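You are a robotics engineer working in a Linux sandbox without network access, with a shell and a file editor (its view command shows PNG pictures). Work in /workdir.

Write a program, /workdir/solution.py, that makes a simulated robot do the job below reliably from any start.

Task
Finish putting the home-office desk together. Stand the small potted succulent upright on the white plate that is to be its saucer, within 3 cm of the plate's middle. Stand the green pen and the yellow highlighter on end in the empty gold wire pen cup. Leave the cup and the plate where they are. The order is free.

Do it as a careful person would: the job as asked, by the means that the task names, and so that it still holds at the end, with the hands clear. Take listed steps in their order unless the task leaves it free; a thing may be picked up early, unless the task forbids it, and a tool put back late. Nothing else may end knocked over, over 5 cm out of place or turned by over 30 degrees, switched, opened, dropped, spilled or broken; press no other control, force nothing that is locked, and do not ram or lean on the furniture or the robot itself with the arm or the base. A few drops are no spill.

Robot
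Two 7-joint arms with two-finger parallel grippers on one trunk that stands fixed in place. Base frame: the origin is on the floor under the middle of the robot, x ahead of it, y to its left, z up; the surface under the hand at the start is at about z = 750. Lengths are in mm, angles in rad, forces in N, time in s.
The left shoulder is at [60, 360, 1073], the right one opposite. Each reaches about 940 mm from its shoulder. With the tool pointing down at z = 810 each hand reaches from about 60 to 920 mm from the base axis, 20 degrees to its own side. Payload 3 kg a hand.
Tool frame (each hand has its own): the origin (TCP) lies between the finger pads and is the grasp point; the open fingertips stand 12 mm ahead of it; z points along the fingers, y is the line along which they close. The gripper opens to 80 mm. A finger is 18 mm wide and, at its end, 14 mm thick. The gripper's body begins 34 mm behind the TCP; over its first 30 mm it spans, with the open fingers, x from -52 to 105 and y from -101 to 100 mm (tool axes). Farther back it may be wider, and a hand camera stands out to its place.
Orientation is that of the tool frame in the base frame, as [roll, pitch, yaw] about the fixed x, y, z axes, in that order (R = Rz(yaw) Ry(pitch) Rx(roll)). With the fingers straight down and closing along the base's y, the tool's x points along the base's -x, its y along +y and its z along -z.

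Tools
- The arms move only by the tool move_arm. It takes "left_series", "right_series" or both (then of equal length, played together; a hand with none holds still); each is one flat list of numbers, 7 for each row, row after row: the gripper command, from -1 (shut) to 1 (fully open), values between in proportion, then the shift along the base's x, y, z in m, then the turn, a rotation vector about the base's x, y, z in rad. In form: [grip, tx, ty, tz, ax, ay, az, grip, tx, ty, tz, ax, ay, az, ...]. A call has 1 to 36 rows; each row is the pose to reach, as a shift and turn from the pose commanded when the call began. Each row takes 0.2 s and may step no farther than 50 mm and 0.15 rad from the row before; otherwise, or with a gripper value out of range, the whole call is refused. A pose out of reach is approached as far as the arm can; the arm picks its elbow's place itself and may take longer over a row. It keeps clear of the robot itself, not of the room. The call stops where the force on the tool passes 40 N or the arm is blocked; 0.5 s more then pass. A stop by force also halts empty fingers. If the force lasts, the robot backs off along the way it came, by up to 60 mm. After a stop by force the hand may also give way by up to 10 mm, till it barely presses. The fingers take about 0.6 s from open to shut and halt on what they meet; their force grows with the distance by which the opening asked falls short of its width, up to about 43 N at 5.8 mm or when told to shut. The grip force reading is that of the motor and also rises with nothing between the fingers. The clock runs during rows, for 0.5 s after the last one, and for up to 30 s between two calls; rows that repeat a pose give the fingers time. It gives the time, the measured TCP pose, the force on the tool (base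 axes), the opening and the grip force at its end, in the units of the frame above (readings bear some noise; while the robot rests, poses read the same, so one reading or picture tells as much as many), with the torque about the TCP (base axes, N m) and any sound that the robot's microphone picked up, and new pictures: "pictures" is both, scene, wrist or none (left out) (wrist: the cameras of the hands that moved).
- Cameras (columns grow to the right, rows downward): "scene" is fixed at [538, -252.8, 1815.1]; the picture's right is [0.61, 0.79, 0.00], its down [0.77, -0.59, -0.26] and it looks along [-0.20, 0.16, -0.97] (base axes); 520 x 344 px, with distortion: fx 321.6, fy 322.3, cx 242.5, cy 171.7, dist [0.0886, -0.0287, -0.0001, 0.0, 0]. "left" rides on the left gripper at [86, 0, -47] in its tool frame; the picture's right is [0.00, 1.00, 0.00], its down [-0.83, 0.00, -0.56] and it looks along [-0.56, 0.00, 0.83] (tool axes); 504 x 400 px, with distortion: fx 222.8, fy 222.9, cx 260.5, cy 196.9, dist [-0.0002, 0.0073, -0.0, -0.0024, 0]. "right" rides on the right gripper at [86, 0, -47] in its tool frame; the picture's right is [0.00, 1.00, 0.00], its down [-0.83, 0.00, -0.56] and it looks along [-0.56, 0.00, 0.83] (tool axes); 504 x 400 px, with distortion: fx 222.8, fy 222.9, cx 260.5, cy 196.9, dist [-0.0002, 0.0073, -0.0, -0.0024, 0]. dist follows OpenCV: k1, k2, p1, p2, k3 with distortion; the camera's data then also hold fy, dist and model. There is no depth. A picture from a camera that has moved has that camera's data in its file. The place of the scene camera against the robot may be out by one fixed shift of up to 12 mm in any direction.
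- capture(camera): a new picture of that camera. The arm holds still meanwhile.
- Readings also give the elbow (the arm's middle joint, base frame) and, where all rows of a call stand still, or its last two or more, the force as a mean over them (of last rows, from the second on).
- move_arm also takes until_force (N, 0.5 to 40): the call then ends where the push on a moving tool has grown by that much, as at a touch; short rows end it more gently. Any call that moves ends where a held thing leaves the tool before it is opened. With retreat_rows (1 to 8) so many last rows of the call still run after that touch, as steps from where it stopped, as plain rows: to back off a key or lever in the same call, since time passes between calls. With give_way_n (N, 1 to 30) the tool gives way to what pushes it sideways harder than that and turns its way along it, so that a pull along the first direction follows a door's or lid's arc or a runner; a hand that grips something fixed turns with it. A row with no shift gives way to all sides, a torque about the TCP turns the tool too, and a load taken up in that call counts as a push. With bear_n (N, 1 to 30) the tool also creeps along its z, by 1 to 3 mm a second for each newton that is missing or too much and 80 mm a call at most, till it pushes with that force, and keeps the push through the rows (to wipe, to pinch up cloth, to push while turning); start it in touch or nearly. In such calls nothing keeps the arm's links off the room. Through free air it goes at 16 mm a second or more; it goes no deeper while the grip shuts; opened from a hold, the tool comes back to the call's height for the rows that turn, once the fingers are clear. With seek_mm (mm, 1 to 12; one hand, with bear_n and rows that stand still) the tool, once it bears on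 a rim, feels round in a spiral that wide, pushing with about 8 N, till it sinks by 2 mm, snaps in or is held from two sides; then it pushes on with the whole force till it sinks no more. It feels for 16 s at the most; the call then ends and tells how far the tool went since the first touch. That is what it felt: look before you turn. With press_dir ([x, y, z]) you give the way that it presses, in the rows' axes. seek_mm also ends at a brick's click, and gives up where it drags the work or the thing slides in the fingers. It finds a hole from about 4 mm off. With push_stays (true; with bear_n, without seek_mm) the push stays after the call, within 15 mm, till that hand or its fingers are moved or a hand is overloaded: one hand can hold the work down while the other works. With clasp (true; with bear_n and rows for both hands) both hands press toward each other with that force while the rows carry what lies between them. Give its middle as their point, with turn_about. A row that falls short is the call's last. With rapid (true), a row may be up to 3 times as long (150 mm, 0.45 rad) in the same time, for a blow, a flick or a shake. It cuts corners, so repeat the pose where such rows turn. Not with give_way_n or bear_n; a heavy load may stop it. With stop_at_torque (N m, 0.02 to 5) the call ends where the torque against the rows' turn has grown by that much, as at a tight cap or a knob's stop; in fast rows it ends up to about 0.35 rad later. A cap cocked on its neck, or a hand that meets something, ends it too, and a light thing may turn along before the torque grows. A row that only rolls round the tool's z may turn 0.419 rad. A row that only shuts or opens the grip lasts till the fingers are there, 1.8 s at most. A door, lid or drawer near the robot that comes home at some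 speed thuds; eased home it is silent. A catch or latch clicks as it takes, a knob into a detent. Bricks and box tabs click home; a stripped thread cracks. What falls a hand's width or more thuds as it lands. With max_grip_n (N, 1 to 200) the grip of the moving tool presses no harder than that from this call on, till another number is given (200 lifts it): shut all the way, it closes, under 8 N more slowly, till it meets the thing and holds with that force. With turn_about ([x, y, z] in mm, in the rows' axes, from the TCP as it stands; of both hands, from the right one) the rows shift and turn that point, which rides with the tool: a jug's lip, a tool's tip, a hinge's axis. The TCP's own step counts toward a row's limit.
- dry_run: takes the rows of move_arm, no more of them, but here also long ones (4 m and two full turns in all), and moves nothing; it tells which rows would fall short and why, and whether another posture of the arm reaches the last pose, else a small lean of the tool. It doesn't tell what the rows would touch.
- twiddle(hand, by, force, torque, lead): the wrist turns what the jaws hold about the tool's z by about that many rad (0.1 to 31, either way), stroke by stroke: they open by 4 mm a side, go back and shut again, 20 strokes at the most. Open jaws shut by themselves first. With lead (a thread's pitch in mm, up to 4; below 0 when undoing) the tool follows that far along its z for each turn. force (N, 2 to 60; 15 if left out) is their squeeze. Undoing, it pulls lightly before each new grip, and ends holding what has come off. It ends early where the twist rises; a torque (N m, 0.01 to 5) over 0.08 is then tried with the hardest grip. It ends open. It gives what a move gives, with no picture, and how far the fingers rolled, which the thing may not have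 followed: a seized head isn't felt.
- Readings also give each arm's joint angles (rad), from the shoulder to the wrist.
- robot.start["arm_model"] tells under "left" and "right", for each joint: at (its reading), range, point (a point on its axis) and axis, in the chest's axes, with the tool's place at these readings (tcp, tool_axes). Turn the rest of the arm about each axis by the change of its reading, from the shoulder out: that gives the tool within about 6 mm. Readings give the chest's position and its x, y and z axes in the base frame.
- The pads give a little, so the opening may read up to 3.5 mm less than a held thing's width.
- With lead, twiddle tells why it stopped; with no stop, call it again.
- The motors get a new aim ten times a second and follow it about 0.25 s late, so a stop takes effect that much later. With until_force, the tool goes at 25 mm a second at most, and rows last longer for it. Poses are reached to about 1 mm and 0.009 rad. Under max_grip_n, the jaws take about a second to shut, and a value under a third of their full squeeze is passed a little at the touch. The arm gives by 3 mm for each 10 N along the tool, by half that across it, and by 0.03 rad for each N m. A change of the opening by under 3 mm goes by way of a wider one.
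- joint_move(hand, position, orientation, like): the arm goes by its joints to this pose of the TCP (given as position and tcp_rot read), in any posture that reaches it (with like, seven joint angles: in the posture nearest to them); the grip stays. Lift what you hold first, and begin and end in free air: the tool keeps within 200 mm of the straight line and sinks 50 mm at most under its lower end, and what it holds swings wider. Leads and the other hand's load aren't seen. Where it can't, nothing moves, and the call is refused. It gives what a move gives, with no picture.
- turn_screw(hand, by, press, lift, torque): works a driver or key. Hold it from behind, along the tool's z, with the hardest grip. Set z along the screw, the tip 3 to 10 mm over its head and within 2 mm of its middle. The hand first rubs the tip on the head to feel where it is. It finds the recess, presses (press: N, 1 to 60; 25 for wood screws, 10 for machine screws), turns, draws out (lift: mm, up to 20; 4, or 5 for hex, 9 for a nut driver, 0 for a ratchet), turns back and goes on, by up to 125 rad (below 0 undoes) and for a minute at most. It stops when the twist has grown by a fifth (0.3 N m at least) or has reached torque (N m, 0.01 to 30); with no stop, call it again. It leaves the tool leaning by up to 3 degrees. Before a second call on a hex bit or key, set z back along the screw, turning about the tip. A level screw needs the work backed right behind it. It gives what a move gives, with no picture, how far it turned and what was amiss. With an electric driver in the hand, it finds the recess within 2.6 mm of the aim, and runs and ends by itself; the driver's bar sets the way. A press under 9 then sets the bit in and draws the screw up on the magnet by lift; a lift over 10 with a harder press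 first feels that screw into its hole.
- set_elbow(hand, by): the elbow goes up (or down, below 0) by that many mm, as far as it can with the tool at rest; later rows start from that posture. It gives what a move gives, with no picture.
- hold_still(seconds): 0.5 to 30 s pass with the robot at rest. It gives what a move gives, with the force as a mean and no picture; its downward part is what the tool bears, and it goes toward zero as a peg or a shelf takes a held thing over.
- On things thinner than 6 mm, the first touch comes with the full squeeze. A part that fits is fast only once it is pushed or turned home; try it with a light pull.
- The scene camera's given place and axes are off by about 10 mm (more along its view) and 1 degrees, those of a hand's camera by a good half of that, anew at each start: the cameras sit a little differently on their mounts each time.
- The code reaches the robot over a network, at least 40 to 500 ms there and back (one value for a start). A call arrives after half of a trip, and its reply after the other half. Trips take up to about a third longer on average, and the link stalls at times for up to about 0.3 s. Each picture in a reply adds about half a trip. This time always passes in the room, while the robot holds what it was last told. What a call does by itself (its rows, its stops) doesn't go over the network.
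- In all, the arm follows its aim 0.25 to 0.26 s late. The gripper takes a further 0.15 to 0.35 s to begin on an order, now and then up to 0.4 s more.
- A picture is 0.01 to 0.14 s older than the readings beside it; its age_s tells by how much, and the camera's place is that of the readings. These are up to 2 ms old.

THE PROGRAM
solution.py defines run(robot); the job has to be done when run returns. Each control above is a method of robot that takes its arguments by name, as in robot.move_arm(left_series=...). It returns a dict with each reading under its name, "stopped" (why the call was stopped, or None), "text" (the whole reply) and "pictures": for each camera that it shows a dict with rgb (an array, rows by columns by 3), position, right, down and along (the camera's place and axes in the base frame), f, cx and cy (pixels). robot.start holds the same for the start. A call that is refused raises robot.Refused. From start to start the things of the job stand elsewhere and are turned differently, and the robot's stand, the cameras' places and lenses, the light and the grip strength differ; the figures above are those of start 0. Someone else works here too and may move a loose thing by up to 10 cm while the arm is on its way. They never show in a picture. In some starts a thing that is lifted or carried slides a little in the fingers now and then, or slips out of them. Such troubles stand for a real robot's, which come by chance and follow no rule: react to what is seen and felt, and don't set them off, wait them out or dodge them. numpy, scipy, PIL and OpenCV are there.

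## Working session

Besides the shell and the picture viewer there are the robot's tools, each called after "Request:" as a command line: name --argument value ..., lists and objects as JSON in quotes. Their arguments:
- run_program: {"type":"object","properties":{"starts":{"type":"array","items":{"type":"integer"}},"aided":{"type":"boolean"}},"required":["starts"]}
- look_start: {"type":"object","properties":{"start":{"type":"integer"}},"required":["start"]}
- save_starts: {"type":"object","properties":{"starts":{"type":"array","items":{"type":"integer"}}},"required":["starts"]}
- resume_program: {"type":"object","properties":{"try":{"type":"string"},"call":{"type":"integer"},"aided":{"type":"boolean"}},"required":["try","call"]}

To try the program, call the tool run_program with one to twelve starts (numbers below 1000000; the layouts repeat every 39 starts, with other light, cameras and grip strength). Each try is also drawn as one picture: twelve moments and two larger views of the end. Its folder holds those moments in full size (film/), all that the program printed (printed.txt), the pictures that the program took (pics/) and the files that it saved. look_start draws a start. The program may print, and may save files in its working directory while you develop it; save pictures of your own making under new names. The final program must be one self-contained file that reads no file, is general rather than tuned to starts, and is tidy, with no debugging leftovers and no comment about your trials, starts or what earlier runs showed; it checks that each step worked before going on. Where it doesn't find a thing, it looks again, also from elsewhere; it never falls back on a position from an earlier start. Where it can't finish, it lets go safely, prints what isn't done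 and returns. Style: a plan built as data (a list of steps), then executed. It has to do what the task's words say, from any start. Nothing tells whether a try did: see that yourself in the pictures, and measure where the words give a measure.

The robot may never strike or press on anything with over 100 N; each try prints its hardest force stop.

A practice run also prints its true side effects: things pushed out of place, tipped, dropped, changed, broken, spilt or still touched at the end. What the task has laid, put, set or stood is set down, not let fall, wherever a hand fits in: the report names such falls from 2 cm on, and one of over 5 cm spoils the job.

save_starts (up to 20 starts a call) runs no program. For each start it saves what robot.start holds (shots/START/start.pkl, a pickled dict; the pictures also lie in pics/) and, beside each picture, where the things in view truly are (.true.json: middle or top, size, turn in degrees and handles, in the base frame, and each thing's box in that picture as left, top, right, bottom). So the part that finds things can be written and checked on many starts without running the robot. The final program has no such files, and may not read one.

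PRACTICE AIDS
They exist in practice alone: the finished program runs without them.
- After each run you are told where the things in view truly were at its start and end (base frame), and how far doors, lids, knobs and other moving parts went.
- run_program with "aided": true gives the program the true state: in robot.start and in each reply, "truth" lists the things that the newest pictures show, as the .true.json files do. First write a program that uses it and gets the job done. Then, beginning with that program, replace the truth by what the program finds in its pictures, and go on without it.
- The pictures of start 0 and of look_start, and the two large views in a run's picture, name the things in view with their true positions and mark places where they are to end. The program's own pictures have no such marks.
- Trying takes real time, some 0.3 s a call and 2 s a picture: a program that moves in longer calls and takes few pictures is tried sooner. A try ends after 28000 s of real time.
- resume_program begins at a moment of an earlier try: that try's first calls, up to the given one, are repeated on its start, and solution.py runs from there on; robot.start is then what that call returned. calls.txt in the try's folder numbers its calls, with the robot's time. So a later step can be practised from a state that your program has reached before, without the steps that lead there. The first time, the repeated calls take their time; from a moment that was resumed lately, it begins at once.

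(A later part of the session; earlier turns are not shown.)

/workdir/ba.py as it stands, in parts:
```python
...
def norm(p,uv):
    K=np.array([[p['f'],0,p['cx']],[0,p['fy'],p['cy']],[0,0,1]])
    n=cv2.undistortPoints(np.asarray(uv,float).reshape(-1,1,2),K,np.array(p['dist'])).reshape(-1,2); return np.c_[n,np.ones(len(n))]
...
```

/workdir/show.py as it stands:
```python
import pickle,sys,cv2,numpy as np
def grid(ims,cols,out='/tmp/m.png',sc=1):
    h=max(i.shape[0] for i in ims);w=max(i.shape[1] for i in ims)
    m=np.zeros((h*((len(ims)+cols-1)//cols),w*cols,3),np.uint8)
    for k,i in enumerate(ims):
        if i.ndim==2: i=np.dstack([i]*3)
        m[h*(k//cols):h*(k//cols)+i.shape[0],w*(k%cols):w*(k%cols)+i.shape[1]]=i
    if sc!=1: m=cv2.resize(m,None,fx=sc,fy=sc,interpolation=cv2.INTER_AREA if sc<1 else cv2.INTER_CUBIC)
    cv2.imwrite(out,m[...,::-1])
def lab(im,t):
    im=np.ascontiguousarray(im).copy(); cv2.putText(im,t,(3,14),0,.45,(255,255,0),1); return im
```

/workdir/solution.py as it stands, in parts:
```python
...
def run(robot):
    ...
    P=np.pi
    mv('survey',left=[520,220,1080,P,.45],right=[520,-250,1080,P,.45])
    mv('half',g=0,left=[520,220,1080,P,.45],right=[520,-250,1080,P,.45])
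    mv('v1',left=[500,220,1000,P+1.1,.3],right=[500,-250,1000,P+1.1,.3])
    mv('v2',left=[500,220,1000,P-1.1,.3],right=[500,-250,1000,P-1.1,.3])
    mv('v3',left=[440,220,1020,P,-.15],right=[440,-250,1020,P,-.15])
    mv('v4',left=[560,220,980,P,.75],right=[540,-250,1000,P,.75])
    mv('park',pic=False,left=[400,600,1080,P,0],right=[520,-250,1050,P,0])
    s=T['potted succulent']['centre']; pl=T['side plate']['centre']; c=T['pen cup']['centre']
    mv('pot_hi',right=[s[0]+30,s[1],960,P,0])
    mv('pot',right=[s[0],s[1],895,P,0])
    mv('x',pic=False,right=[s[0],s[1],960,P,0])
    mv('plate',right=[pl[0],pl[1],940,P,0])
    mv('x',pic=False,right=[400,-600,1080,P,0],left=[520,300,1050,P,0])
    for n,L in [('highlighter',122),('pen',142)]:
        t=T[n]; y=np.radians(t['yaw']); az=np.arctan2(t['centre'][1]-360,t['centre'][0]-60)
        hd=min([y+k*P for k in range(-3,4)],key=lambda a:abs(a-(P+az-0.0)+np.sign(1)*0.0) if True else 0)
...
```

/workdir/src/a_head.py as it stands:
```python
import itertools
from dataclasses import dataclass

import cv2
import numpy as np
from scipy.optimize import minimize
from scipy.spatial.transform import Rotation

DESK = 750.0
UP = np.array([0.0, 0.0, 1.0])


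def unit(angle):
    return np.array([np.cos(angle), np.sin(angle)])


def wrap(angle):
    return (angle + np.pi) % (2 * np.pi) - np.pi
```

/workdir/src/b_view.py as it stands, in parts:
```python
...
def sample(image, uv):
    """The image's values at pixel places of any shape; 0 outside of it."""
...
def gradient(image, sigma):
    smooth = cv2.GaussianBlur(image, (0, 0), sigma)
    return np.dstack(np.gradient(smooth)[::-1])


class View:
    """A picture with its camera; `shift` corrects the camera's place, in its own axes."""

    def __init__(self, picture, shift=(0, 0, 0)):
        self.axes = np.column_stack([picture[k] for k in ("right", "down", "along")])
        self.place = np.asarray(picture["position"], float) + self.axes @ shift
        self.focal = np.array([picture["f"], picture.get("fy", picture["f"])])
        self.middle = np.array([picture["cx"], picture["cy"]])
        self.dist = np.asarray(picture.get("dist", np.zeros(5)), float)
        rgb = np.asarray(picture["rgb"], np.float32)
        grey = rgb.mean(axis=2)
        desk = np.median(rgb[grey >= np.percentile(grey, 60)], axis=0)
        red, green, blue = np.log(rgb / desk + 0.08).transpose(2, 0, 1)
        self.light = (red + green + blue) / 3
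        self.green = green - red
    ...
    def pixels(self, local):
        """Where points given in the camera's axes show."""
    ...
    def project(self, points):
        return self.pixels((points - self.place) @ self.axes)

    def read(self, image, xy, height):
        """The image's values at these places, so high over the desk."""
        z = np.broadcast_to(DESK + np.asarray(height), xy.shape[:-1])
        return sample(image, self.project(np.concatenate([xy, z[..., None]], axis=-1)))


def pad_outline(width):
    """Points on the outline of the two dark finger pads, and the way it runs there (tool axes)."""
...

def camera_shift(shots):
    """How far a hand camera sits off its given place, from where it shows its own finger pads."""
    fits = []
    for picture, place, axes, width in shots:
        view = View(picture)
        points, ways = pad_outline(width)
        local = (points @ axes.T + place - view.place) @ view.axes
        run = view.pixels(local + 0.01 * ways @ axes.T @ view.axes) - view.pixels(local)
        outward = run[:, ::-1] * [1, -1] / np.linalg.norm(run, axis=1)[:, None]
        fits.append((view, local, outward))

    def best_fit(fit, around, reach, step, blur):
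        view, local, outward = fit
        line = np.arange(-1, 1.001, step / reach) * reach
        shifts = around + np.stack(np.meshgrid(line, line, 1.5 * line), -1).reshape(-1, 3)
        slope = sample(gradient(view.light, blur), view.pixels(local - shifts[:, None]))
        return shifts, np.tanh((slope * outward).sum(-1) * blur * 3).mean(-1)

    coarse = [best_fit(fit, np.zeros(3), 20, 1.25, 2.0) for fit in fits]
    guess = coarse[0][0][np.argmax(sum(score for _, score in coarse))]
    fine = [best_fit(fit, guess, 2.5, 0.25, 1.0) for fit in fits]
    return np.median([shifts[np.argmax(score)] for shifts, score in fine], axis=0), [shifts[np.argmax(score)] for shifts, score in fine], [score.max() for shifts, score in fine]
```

View /tmp/m.png

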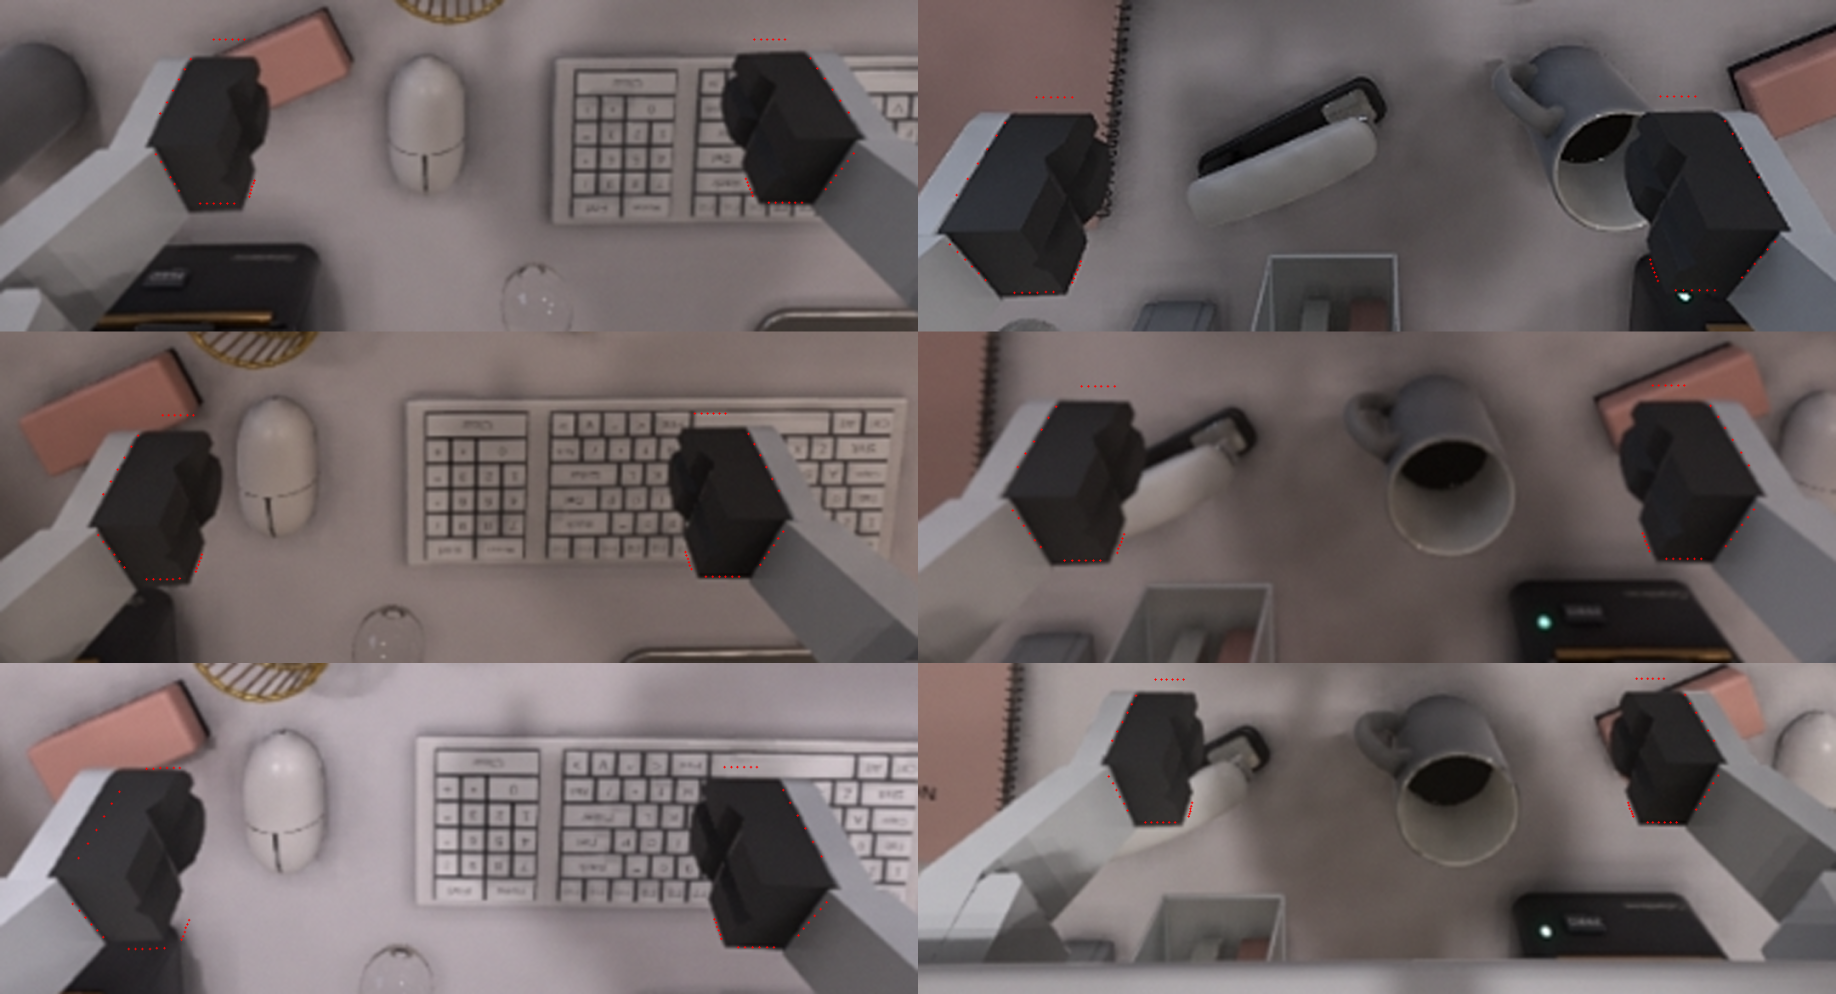

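```bash
cd /workdir; python - <<'E'
s=open('src/b_view.py').read()
s=s.replace('''    """A picture with its camera; `shift` corrects the camera's place, in its own axes."""

    def __init__(self, picture, shift=(0, 0, 0)):
        self.axes = np.column_stack([picture[k] for k in ("right", "down", "along")])
        self.place = np.asarray(picture["position"], float) + self.axes @ shift
''','''    """A picture with its camera; `error` corrects the camera's place (in its own axes) and roll."""

    def __init__(self, picture, error=np.zeros(4)):
        axes = np.column_stack([picture[k] for k in ("right", "down", "along")])
        self.place = np.asarray(picture["position"], float) + axes @ error[:3]
        self.axes = axes @ roll_matrix(error[3])
''')
s=s.replace('''class View:''','''def roll_matrix(degrees):
    c, s = unit(np.radians(degrees))
    return np.array([[c, -s, 0], [s, c, 0], [0, 0, 1]])


class View:''')
s=s[:s.index('def camera_shift')]+'''def camera_error(shots):
    """How far a hand camera sits off its given place and roll, from where it shows its finger pads.

    Each shot is a picture with the tool's place, its axes and the opening. Also gives the fit (0..1).
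    """
    fits = []
    for picture, place, axes, width in shots:
        view = View(picture)
        points, ways = pad_outline(width)
        local = (points @ axes.T + place - view.place) @ view.axes
        run = view.pixels(local + 0.01 * ways @ axes.T @ view.axes) - view.pixels(local)
        outward = run[:, ::-1] * [1, -1] / np.linalg.norm(run, axis=1)[:, None]
        fits.append((view, local, outward, {blur: gradient(view.light, blur) * blur for blur in (1, 2)}))

    def fit(shot, shift, roll, blur):
        view, local, outward, slopes = shot
        slope = sample(slopes[blur], view.pixels((local - shift) @ roll_matrix(roll)))
        return np.tanh(4 * (slope * outward).sum(-1)).mean(-1)

    across, along = np.arange(-20, 20.1, 1.25), np.arange(-30, 30.1, 2.0)
    shifts = np.stack(np.meshgrid(across, across, along), -1).reshape(-1, 1, 3)
    guess = np.append(shifts[np.argmax(sum(fit(shot, shifts, 0, 2) for shot in fits))], 0)
    errors = []
    for shot in fits:
        error = guess
        for blur in (2, 1):
            error, score = climb(lambda e: fit(shot, e[:3], e[3], blur), error, [0.6, 0.6, 1, 0.5])
        errors.append(np.append(error, score))
    errors = np.median(errors, axis=0)
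    return errors[:4], errors[4]
'''
s=s.replace('''def roll_matrix''','''def climb(score, start, steps):
    """The nearest peak of a score, and its height."""
    simplex = np.vstack([start, start + np.diag(steps)])
    result = minimize(lambda x: -score(x), start, method="Nelder-Mead",
                      options=dict(initial_simplex=simplex, xatol=0.02, fatol=1e-4))
    return result.x, -result.fun


def roll_matrix''',1)
open('src/b_view.py','w').write(s)
E
cat > t_cal.py <<'E'
exec(open('src/a_head.py').read()+open('src/b_view.py').read())
from show import *
import glob,time
np.set_printoptions(precision=2,suppress=True,linewidth=170)
def mk(a): return [(8.8,a[1],a[0]),(8.8,a[2],a[0]),(8.8,a[3],-5.8),(-8.8,a[4],a[6]),(-8.8,a[5],a[6]),(-8.8,a[5],-1)]
a=np.array([9.5,.5,9.7,10.6,9.6,.2,-5.8])
S=[]
for f in sorted(glob.glob('runs/006*/data.pkl')):
    d=pickle.load(open(f,'rb'))
    for h in ['left','right']:
        S.append((f,h,[e for e in d['log'] if e['hand']==h and e['tag'] in('survey','half','v2','v4')]))
for it in range(3):
    PAD_CORNERS=mk(a); out={}
    for f,h,E in S: out[f,h]=camera_error([(e['pic'],*e['pose'],e['width']) for e in E])
    V=[(View(e['pic'],out[f,h][0]),e) for f,h,E in S for e in E[:3]]; G=[gradient(v.light,1) for v,e in V]
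    def sc(a):
        global PAD_CORNERS
        PAD_CORNERS=mk(a); t=0
        O={w:pad_outline(w) for w in (80,40.4)}
        for (v,e),g in zip(V,G):
            p,w=O[80 if e['width']>60 else 40.4]; P,R=e['pose']; uv=v.project(p@R.T+P); run=v.project((p+.01*w)@R.T+P)-uv
            t+=np.tanh(4*(sample(g,uv)*run[:,::-1]*[1,-1]/np.linalg.norm(run,axis=1)[:,None]).sum(-1)).mean()
        return t/len(V)
    a,s=climb(sc,a,[.5]*7); print(a,s,np.mean([o[0] for o in out.values()],0))
PAD_CORNERS=mk(a); ba=pickle.load(open('ba.pkl','rb'))
np.set_printoptions(precision=1)
for f,h,E in S:
    al=np.array([camera_error([(e['pic'],*e['pose'],e['width'])])[0] for e in E]); 
    print(f[9:-9],h[0],out[f,h][0],round(out[f,h][1],2),'half',al[1]-out[f,h][0],'ptp',np.ptp(al[[0,2,3]],axis=0),'ba roll',round(ba[f,h][5]*.286,1))
pickle.dump({k:v[0] for k,v in out.items()},open('shift.pkl','wb'))
E
time python t_cal.py
```

```text
[ 9.4   0.97 10.25  9.87  8.8   0.67 -6.15] 0.6811446467225626 [ 0.08 -0.46 -1.72 -0.04]
[ 9.35  1.52 10.12  9.76  8.66  0.58 -6.13] 0.6881049223393599 [ 0.06 -0.33 -1.47 -0.05]
[ 9.3   2.43 10.05  9.6   8.58  0.49 -6.12] 0.6929687114476374 [ 0.06 -0.21 -1.26 -0.05]
start0 l [-6.4  5.8 -2.   0.5] 0.81 half [-0.  -1.  -0.8  0. ] ptp [0.4 0.3 0.5 0.1] ba roll 0.6
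start0 r [ 1.7  0.2 11.  -0.1] 0.8 half [-0.1 -0.4  0.  -0. ] ptp [0.8 0.4 0.1 0.2] ba roll 0.2
start1 l [ 3.6 -2.5 -3.7  0.4] 0.85 half [-0.2  0.3 -0.4  0.1] ptp [0.4 0.3 0.2 0.1] ba roll 0.1
start1 r [-0.8  4.7  3.4  0. ] 0.83 half [-0.4 -0.1 -0.6 -0.1] ptp [0.3 0.3 0.3 0.1] ba roll -0.2
start13 l [ 1.7 -1.5  4.7 -0.9] 0.84 half [ 0.1  0.1  0.2 -0. ] ptp [0.8 0.4 0.7 0.1] ba roll -0.8
start13 r [ -5.1   6.9 -13.1   0.1] 0.84 half [-0.1 -0.3 -1.4 -0.1] ptp [0.2 1.2 0.3 0.1] ba roll 0.1
start15 l [ 2.6 -3.  -3.9 -0.7] 0.86 half [ 0.1  0.1 -0.1  0.3] ptp [0.5 0.4 0.2 0. ] ba roll -0.4
start15 r [ 4.8 -2.8  6.8  0.3] 0.73 half [ 0.2  0.1 -0.6  0.2] ptp [0.8 0.4 0.3 0.2] ba roll 0.6
start2 l [-6.9 -4.4 -8.7 -0.1] 0.74 half [ 0.4 -0.4 -0.8  0.2] ptp [0.2 0.5 0.4 0.3] ba roll -0.2
start2 r [  4.   -7.6 -15.8   0.7] 0.82 half [ 0.3 -0.1 -0.7  0.4] ptp [0.4 0.9 0.6 0.1] ba roll 0.4
start22 l [-0.1 -0.9  4.2 -0.1] 0.82 half [ 0.  -0.4 -0.6  0. ] ptp [1.  0.1 0.4 0.1] ba roll 0.3
start22 r [-3.5 -0.5 -2.7  0.4] 0.76 half [-0.3 -0.4 -0.6  0. ] ptp [0.5 0.9 0.3 0.1] ba roll 0.3
start3 l [  4.2  -5.9 -10.8   0.4] 0.83 half [-0.  -1.  -1.3 -0. ] ptp [0.3 0.2 0.7 0.1] ba roll 0.5
start3 r [-7.2 10.2 -2.  -0.6] 0.8 half [ 1.6 -1.6 -0.5  2.9] ptp [0.6 0.7 0.3 0.1] ba roll -0.6
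start4 l [ 5.5 -2.2 -3.6 -0.7] 0.82 half [ 0.6 -0.  -0.2  0.1] ptp [1.1 0.2 0.6 0.2] ba roll 0.5
start4 r [-2.3 -1.7 -0.1 -0.6] 0.78 half [-0.2 -0.  -0.5 -0.1] ptp [0.7 0.5 0.2 0.1] ba roll -0.3
start5 l [-5.5  2.6  6.8 -0.1] 0.82 half [-0.   0.1 -0.4 -0. ] ptp [0.6 0.3 0.5 0.2] ba roll 0.2
start5 r [  4.5   5.2 -11.7  -0.5] 0.81 half [ 0.4 -0.4 -0.1  0. ] ptp [0.6 0.7 0.4 0.2] ba roll -0.5
start6 l [ 5.4 -3.2  8.2 -0.3] 0.8 half [ 0.  -0.1 -1.  -0. ] ptp [0.6 0.8 0.4 0.1] ba roll -0.6
start6 r [-0.7 -2.5 -2.9  0.5] 0.79 half [ 0.1 -0.  -0.5 -0.1] ptp [1.  0.6 0.6 0.2] ba roll 0.7
start7 l [-2.5  0.5  9.1  0.3] 0.85 half [-0.1  0.1 -0.2 -0. ] ptp [0.6 0.5 0.2 0.2] ba roll 0.5
start7 r [ 0.1  6.5 -6.9  0.5] 0.78 half [-0.   0.  -0.9 -0.1] ptp [0.5 0.8 0.5 0.2] ba roll 0.5
start8 l [ 1.7 -3.   0.5 -0.1] 0.73 half [-0.  -0.4 -0.8  0. ] ptp [0.5 0.2 0.2 0.2] ba roll -0.4
start8 r [ 2.5 -6.1  3.  -0.7] 0.7 half [ 0.2 -0.2  0.1  0.2] ptp [0.9 0.4 0.6 0.3] ba roll -0.3
real	2m6.311s
user	1m59.692s
sys	0m10.707s
```

```bash
cd /workdir; cat >> src/a_head.py <<'E'


PAD_CORNERS = [(8.8, 1.2, 9.3), (8.8, 9.8, 9.3), (8.8, 9.4, -5.8),
               (-8.8, 8.4, -6.1), (-8.8, 0.3, -6.1), (-8.8, 0.3, -1.0)]
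E
cat > dev.py <<'E'
import glob,time,os
exec(''.join(open(f).read() for f in sorted(glob.glob('/workdir/src/[a-c]*.py'))))
from show import *
np.set_printoptions(precision=1,suppress=True,linewidth=170)
def load(recal=False):
    S=[]; sh=pickle.load(open('shift.pkl','rb'))
    for f in sorted(glob.glob('runs/006*/data.pkl')):
        d=pickle.load(open(f,'rb')); s=int(f.split('start')[1][:-9]); T={}
        for c in ['scene','left','right']:
            for t in json.load(open(f'shots/{s}/pics/000_{c}.true.json'))['things']:
                if 'centre' in t and 'size' in t: T[t['name']]=t
        if recal:
            for h in ['left','right']: sh[f,h]=camera_error([(e['pic'],*e['pose'],e['width']) for e in d['log'] if e['hand']==h and e['tag'] in('survey','v2','v4')])[0]
        for e in d['log']:
            e['s']=s; e['err']=sh[f,e['hand']]; e['T']=dict(T)
            if e['tag'] in('pot','plate','pen','highlighter','cup','cup_lo'): e['T']=d['truth']
            S.append(e)
    if recal: pickle.dump(sh,open('shift.pkl','wb'))
    return S
import json
def u8(x,lo,hi): return np.clip((x-lo)/(hi-lo)*255,0,255).astype(np.uint8)
E
python - <<'E'
from dev import *
S=load(True); ims=[]
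for n,z in [('pen',5.5),('highlighter',8.5)]:
  for tag in [n,'survey']:
    for e in [e for e in S if e['tag']==tag and e['hand']=='left'][:8]:
        v=View(e['pic'],e['err']); t=e['T'][n]; d=unit(np.radians(t['yaw'])); m=np.array([-d[1],d[0]])
        a,b=np.meshgrid(np.arange(-80,80,.4),np.arange(-16,16,.4)); xy=np.array(t['centre'][:2])+a[...,None]*d+b[...,None]*m
        im=np.hstack([v.read(e['pic']['rgb'],xy,z),np.dstack([u8(v.read(v.green if n=='pen' else v.yellow,xy,z),-.2,1)]*3)])
        L=t['size'][0]/2
        for x in(80-L,80+L): im[:12,int(x/.4)]=(255,0,0)
        im[40,:8]=(255,0,0)
        ims.append(im)
grid(ims,2)
E
```

```text
(no output)
```

View /tmp/m.png

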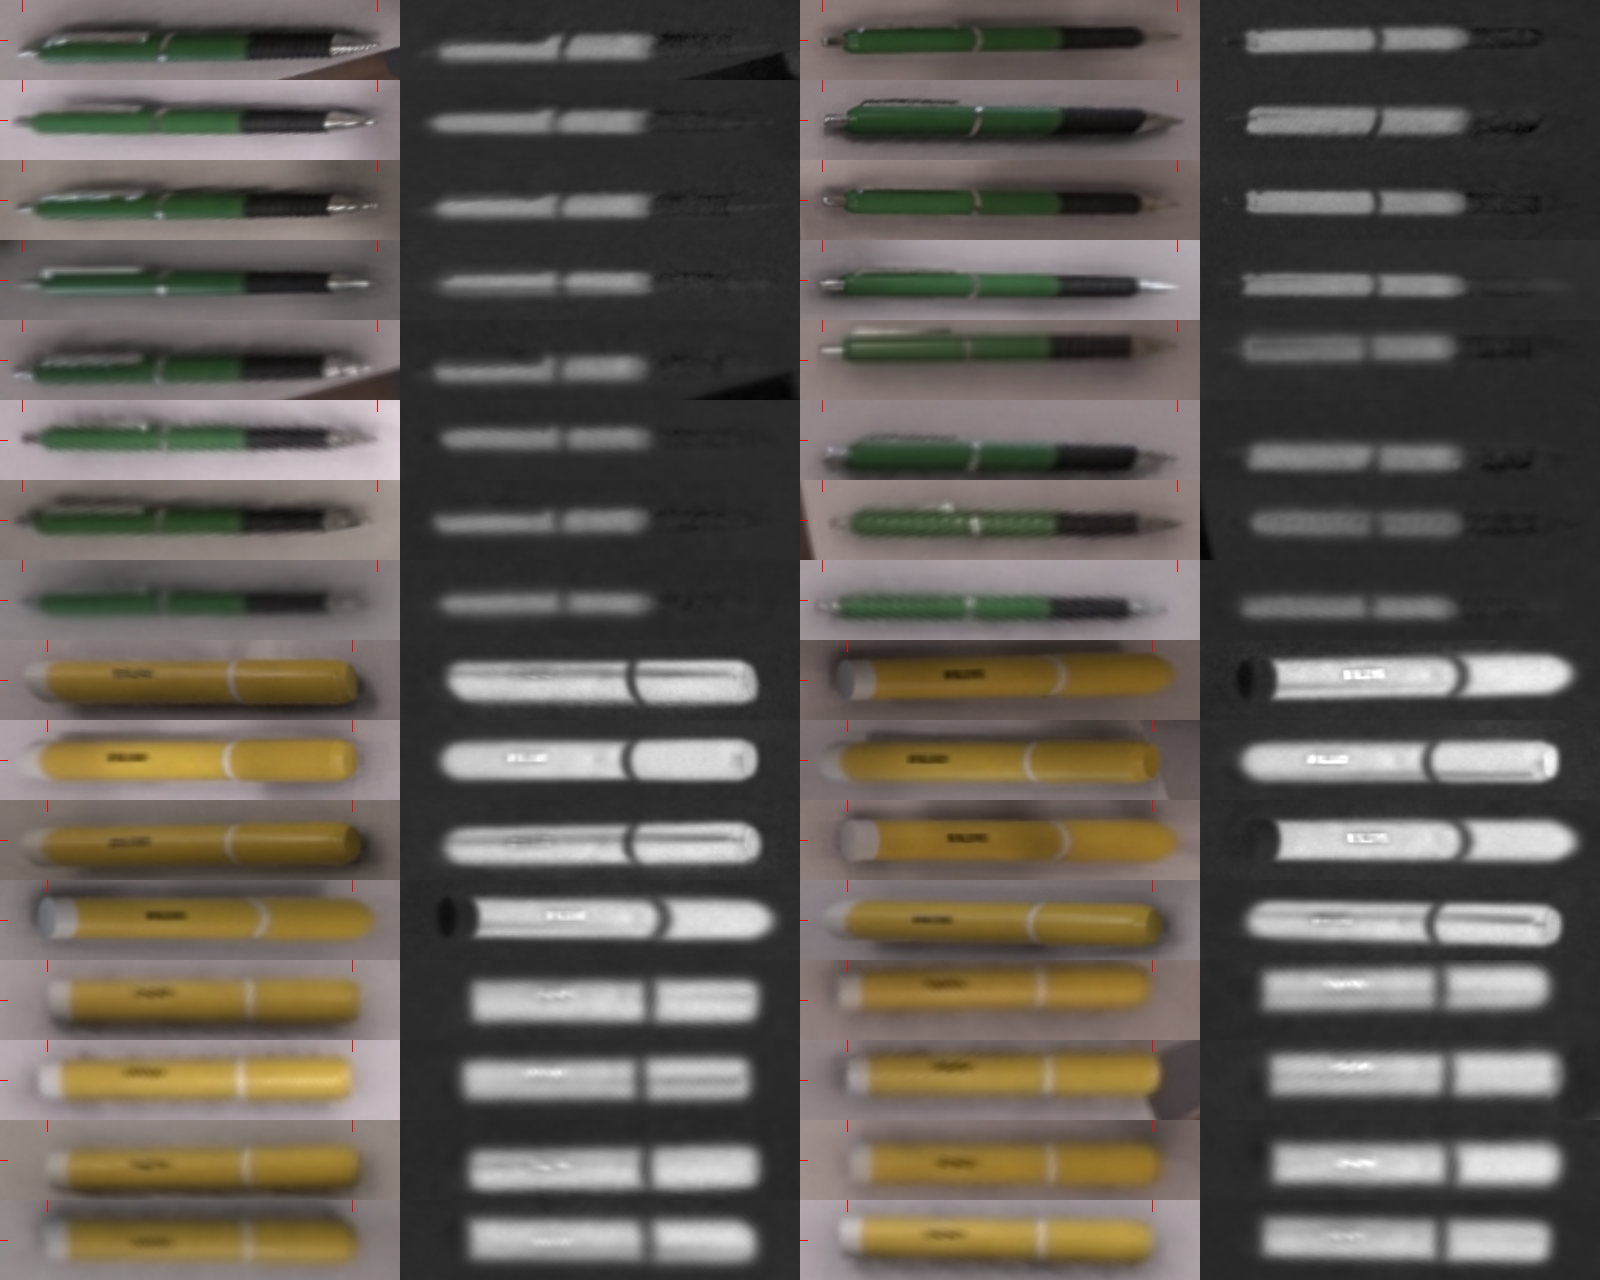

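```bash
cd /workdir; python - <<'E'
from dev import *
S=load(); ims=[]
def patch(e,n,z,R,feat,lo,hi,rings):
    v=View(e['pic'],e['err']); t=e['T'][n]
    a,b=np.meshgrid(np.linspace(-R,R,160),np.linspace(-R,R,160),indexing='ij'); xy=np.array(t['centre'][:2])+np.dstack([a,b])
    A=np.ascontiguousarray(v.read(e['pic']['rgb'],xy,z)); B=np.dstack([u8(v.read(feat(v,e),xy,z),lo,hi)]*3)
    for r in rings:
        for k in np.arange(0,6.28,.3): A[int(80+r/R*80*np.cos(k)),int(80+r/R*80*np.sin(k))]=(255,0,0)
    ims.append(np.hstack([A,B]))
def leaf(v,e):
    rgb=e['pic']['rgb'].astype(np.float32); g=rgb.mean(2); desk=np.median(rgb[g>=np.percentile(g,60)],axis=0); l=np.log(rgb/desk+.08); return l[...,1]-(l[...,0]+l[...,2])/2
sel=lambda tag,h,k=0:[e for e in S if e['tag']==tag and e['hand']==h][k:k+5]
for e in sel('pot','right',3): patch(e,'potted succulent',74,60,lambda v,e:v.light,-2,.2,[36,40])
for e in sel('pot_hi','right'): patch(e,'potted succulent',74,60,leaf,-.1,.3,[36,40])
for e in sel('survey','right',5): patch(e,'potted succulent',90,120,leaf,-.1,.3,[])
for e in sel('survey','left'): patch(e,'pen cup',101.5,70,lambda v,e:v.yellow,0,1,[41.5])
for e in sel('cup','left',5): patch(e,'pen cup',101.5,60,lambda v,e:v.yellow,0,1,[41.5])
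for e in sel('v4','left',5): patch(e,'pen cup',3,60,lambda v,e:v.yellow,0,1,[36])
for e in sel('survey','right',2): patch(e,'side plate',19,130,leaf,-.05,.1,[99])
for e in sel('plate','right',7): patch(e,'side plate',19,130,leaf,-.05,.1,[99])
grid(ims,5,sc=1.15)
E
```

```text
(no output)
```

View /tmp/m.png

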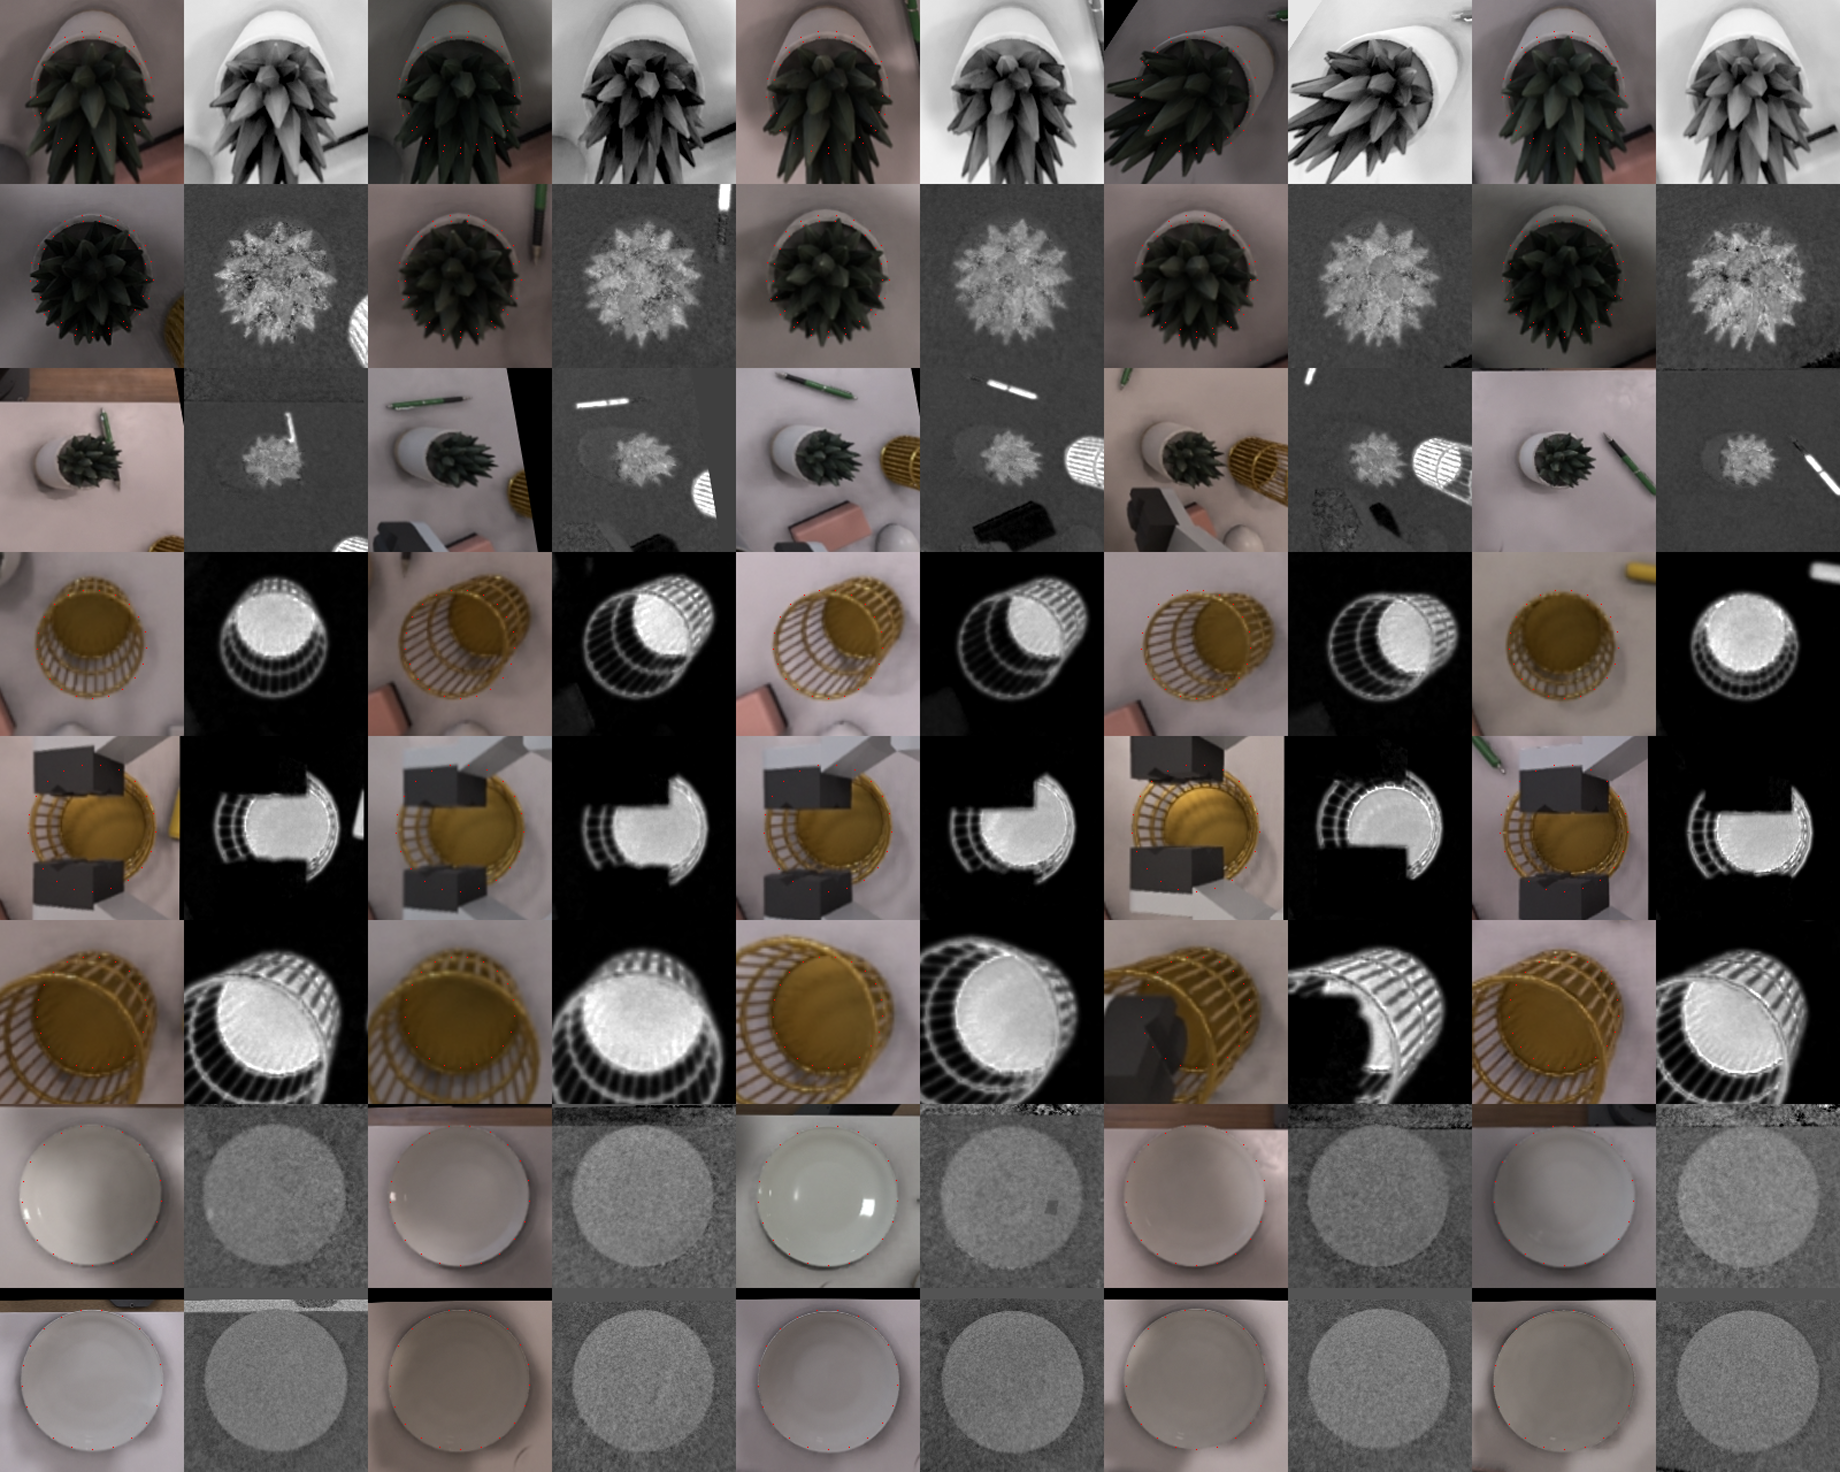

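```bash
cd /workdir; ls; ls src runs | head -80; cat src/a_head.py src/b_view.py
```

```text
ba.pkl
ba.py
dev.py
kin0.py
lib0.py
mos.py
pics
runs
shift.pkl
shots
show.py
solution.py
src
start0
sum.py
t_cal.py
runs:
003_start8
004_start9
005_start9
006_start0
006_start1
006_start13
006_start15
006_start2
006_start22
006_start3
006_start4
006_start5
006_start6
006_start7
006_start8

src:
a_head.py
b_view.py
import itertools
from dataclasses import dataclass

import cv2
import numpy as np
from scipy.optimize import minimize
from scipy.spatial.transform import Rotation

DESK = 750.0
UP = np.array([0.0, 0.0, 1.0])


def unit(angle):
    return np.array([np.cos(angle), np.sin(angle)])


def wrap(angle):
    return (angle + np.pi) % (2 * np.pi) - np.pi


PAD_CORNERS = [(8.8, 1.2, 9.3), (8.8, 9.8, 9.3), (8.8, 9.4, -5.8),
               (-8.8, 8.4, -6.1), (-8.8, 0.3, -6.1), (-8.8, 0.3, -1.0)]


# ---------------------------------------------------------------- pictures

def sample(image, uv):
    """The image's values at pixel places of any shape; 0 outside of it."""
    flat = uv.reshape(-1, 2).astype(np.float32)
    padded = np.zeros((-(-len(flat) // 1024) * 1024, 2), np.float32)
    padded[:len(flat)] = flat
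    values = cv2.remap(image, padded.reshape(-1, 1024, 2), None, cv2.INTER_LINEAR)
    return values.reshape(len(padded), -1)[:len(flat)].reshape(uv.shape[:-1] + image.shape[2:])


def gradient(image, sigma):
    smooth = cv2.GaussianBlur(image, (0, 0), sigma)
    return np.dstack(np.gradient(smooth)[::-1])


def climb(score, start, steps):
    """The nearest peak of a score, and its height."""
    simplex = np.vstack([start, start + np.diag(steps)])
    result = minimize(lambda x: -score(x), start, method="Nelder-Mead",
                      options=dict(initial_simplex=simplex, xatol=0.02, fatol=1e-4))
    return result.x, -result.fun


def roll_matrix(degrees):
    c, s = unit(np.radians(degrees))
    return np.array([[c, -s, 0], [s, c, 0], [0, 0, 1]])


class View:
    """A picture with its camera; `error` corrects the camera's place (in its own axes) and roll."""

    def __init__(self, picture, error=np.zeros(4)):
        axes = np.column_stack([picture[k] for k in ("right", "down", "along")])
        self.place = np.asarray(picture["position"], float) + axes @ error[:3]
        self.axes = axes @ roll_matrix(error[3])
        self.focal = np.array([picture["f"], picture.get("fy", picture["f"])])
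        self.middle = np.array([picture["cx"], picture["cy"]])
        self.dist = np.asarray(picture.get("dist", np.zeros(5)), float)
        rgb = np.asarray(picture["rgb"], np.float32)
        grey = rgb.mean(axis=2)
        desk = np.median(rgb[grey >= np.percentile(grey, 60)], axis=0)
        red, green, blue = np.log(rgb / desk + 0.08).transpose(2, 0, 1)
        self.light = (red + green + blue) / 3
        self.green = green - red
        self.yellow = np.minimum(red, green) - blue
        self.inside = np.ones_like(grey)

    def pixels(self, local):
        """Where points given in the camera's axes show."""
        depth = local[..., 2]
        x, y = np.moveaxis(np.clip(local[..., :2] / np.maximum(depth, 1)[..., None], -1.6, 1.6), -1, 0)
        k1, k2, p1, p2, k3 = self.dist
        r2 = x * x + y * y
        radial = 1 + r2 * (k1 + r2 * (k2 + r2 * k3))
        bent = np.stack([x * radial + 2 * p1 * x * y + p2 * (r2 + 2 * x * x),
                         y * radial + 2 * p2 * x * y + p1 * (r2 + 2 * y * y)], axis=-1)
        return np.where(depth[..., None] > 1, bent * self.focal + self.middle, -99.0)

    def project(self, points):
        return self.pixels((points - self.place) @ self.axes)

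    def read(self, image, xy, height):
        """The image's values at these places, so high over the desk."""
        z = np.broadcast_to(DESK + np.asarray(height), xy.shape[:-1])
        return sample(image, self.project(np.concatenate([xy, z[..., None]], axis=-1)))


def pad_outline(width):
    """Points on the outline of the two dark finger pads, and the way it runs there (tool axes)."""
    corners = np.array(PAD_CORNERS, float) + [0, width / 2, 0]
    points, ways = [], []
    for side in (1, -1):
        for a, b in itertools.pairwise(corners * [1, side, 1]):
            points += list(np.linspace(a, b, 10)[2:-2])
            ways += [side * (b - a)] * 6
    return np.array(points), np.array(ways)


def camera_error(shots):
    """How far a hand camera sits off its given place and roll, from where it shows its finger pads.

    Each shot is a picture with the tool's place, its axes and the opening. Also gives the fit (0..1).
    """
    fits = []
    for picture, place, axes, width in shots:
        view = View(picture)
        points, ways = pad_outline(width)
        local = (points @ axes.T + place - view.place) @ view.axes
        run = view.pixels(local + 0.01 * ways @ axes.T @ view.axes) - view.pixels(local)
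        outward = run[:, ::-1] * [1, -1] / np.linalg.norm(run, axis=1)[:, None]
        fits.append((view, local, outward, {blur: gradient(view.light, blur) * blur for blur in (1, 2)}))

    def fit(shot, shift, roll, blur):
        view, local, outward, slopes = shot
        slope = sample(slopes[blur], view.pixels((local - shift) @ roll_matrix(roll)))
        return np.tanh(4 * (slope * outward).sum(-1)).mean(-1)

    across, along = np.arange(-20, 20.1, 1.25), np.arange(-30, 30.1, 2.0)
    shifts = np.stack(np.meshgrid(across, across, along), -1).reshape(-1, 1, 3)
    guess = np.append(shifts[np.argmax(sum(fit(shot, shifts, 0, 2) for shot in fits))], 0)
    errors = []
    for shot in fits:
        error = guess
        for blur in (2, 1):
            error, score = climb(lambda e: fit(shot, e[:3], e[3], blur), error, [0.6, 0.6, 1, 0.5])
        errors.append(np.append(error, score))
    errors = np.median(errors, axis=0)
    return errors[:4], errors[4]
```

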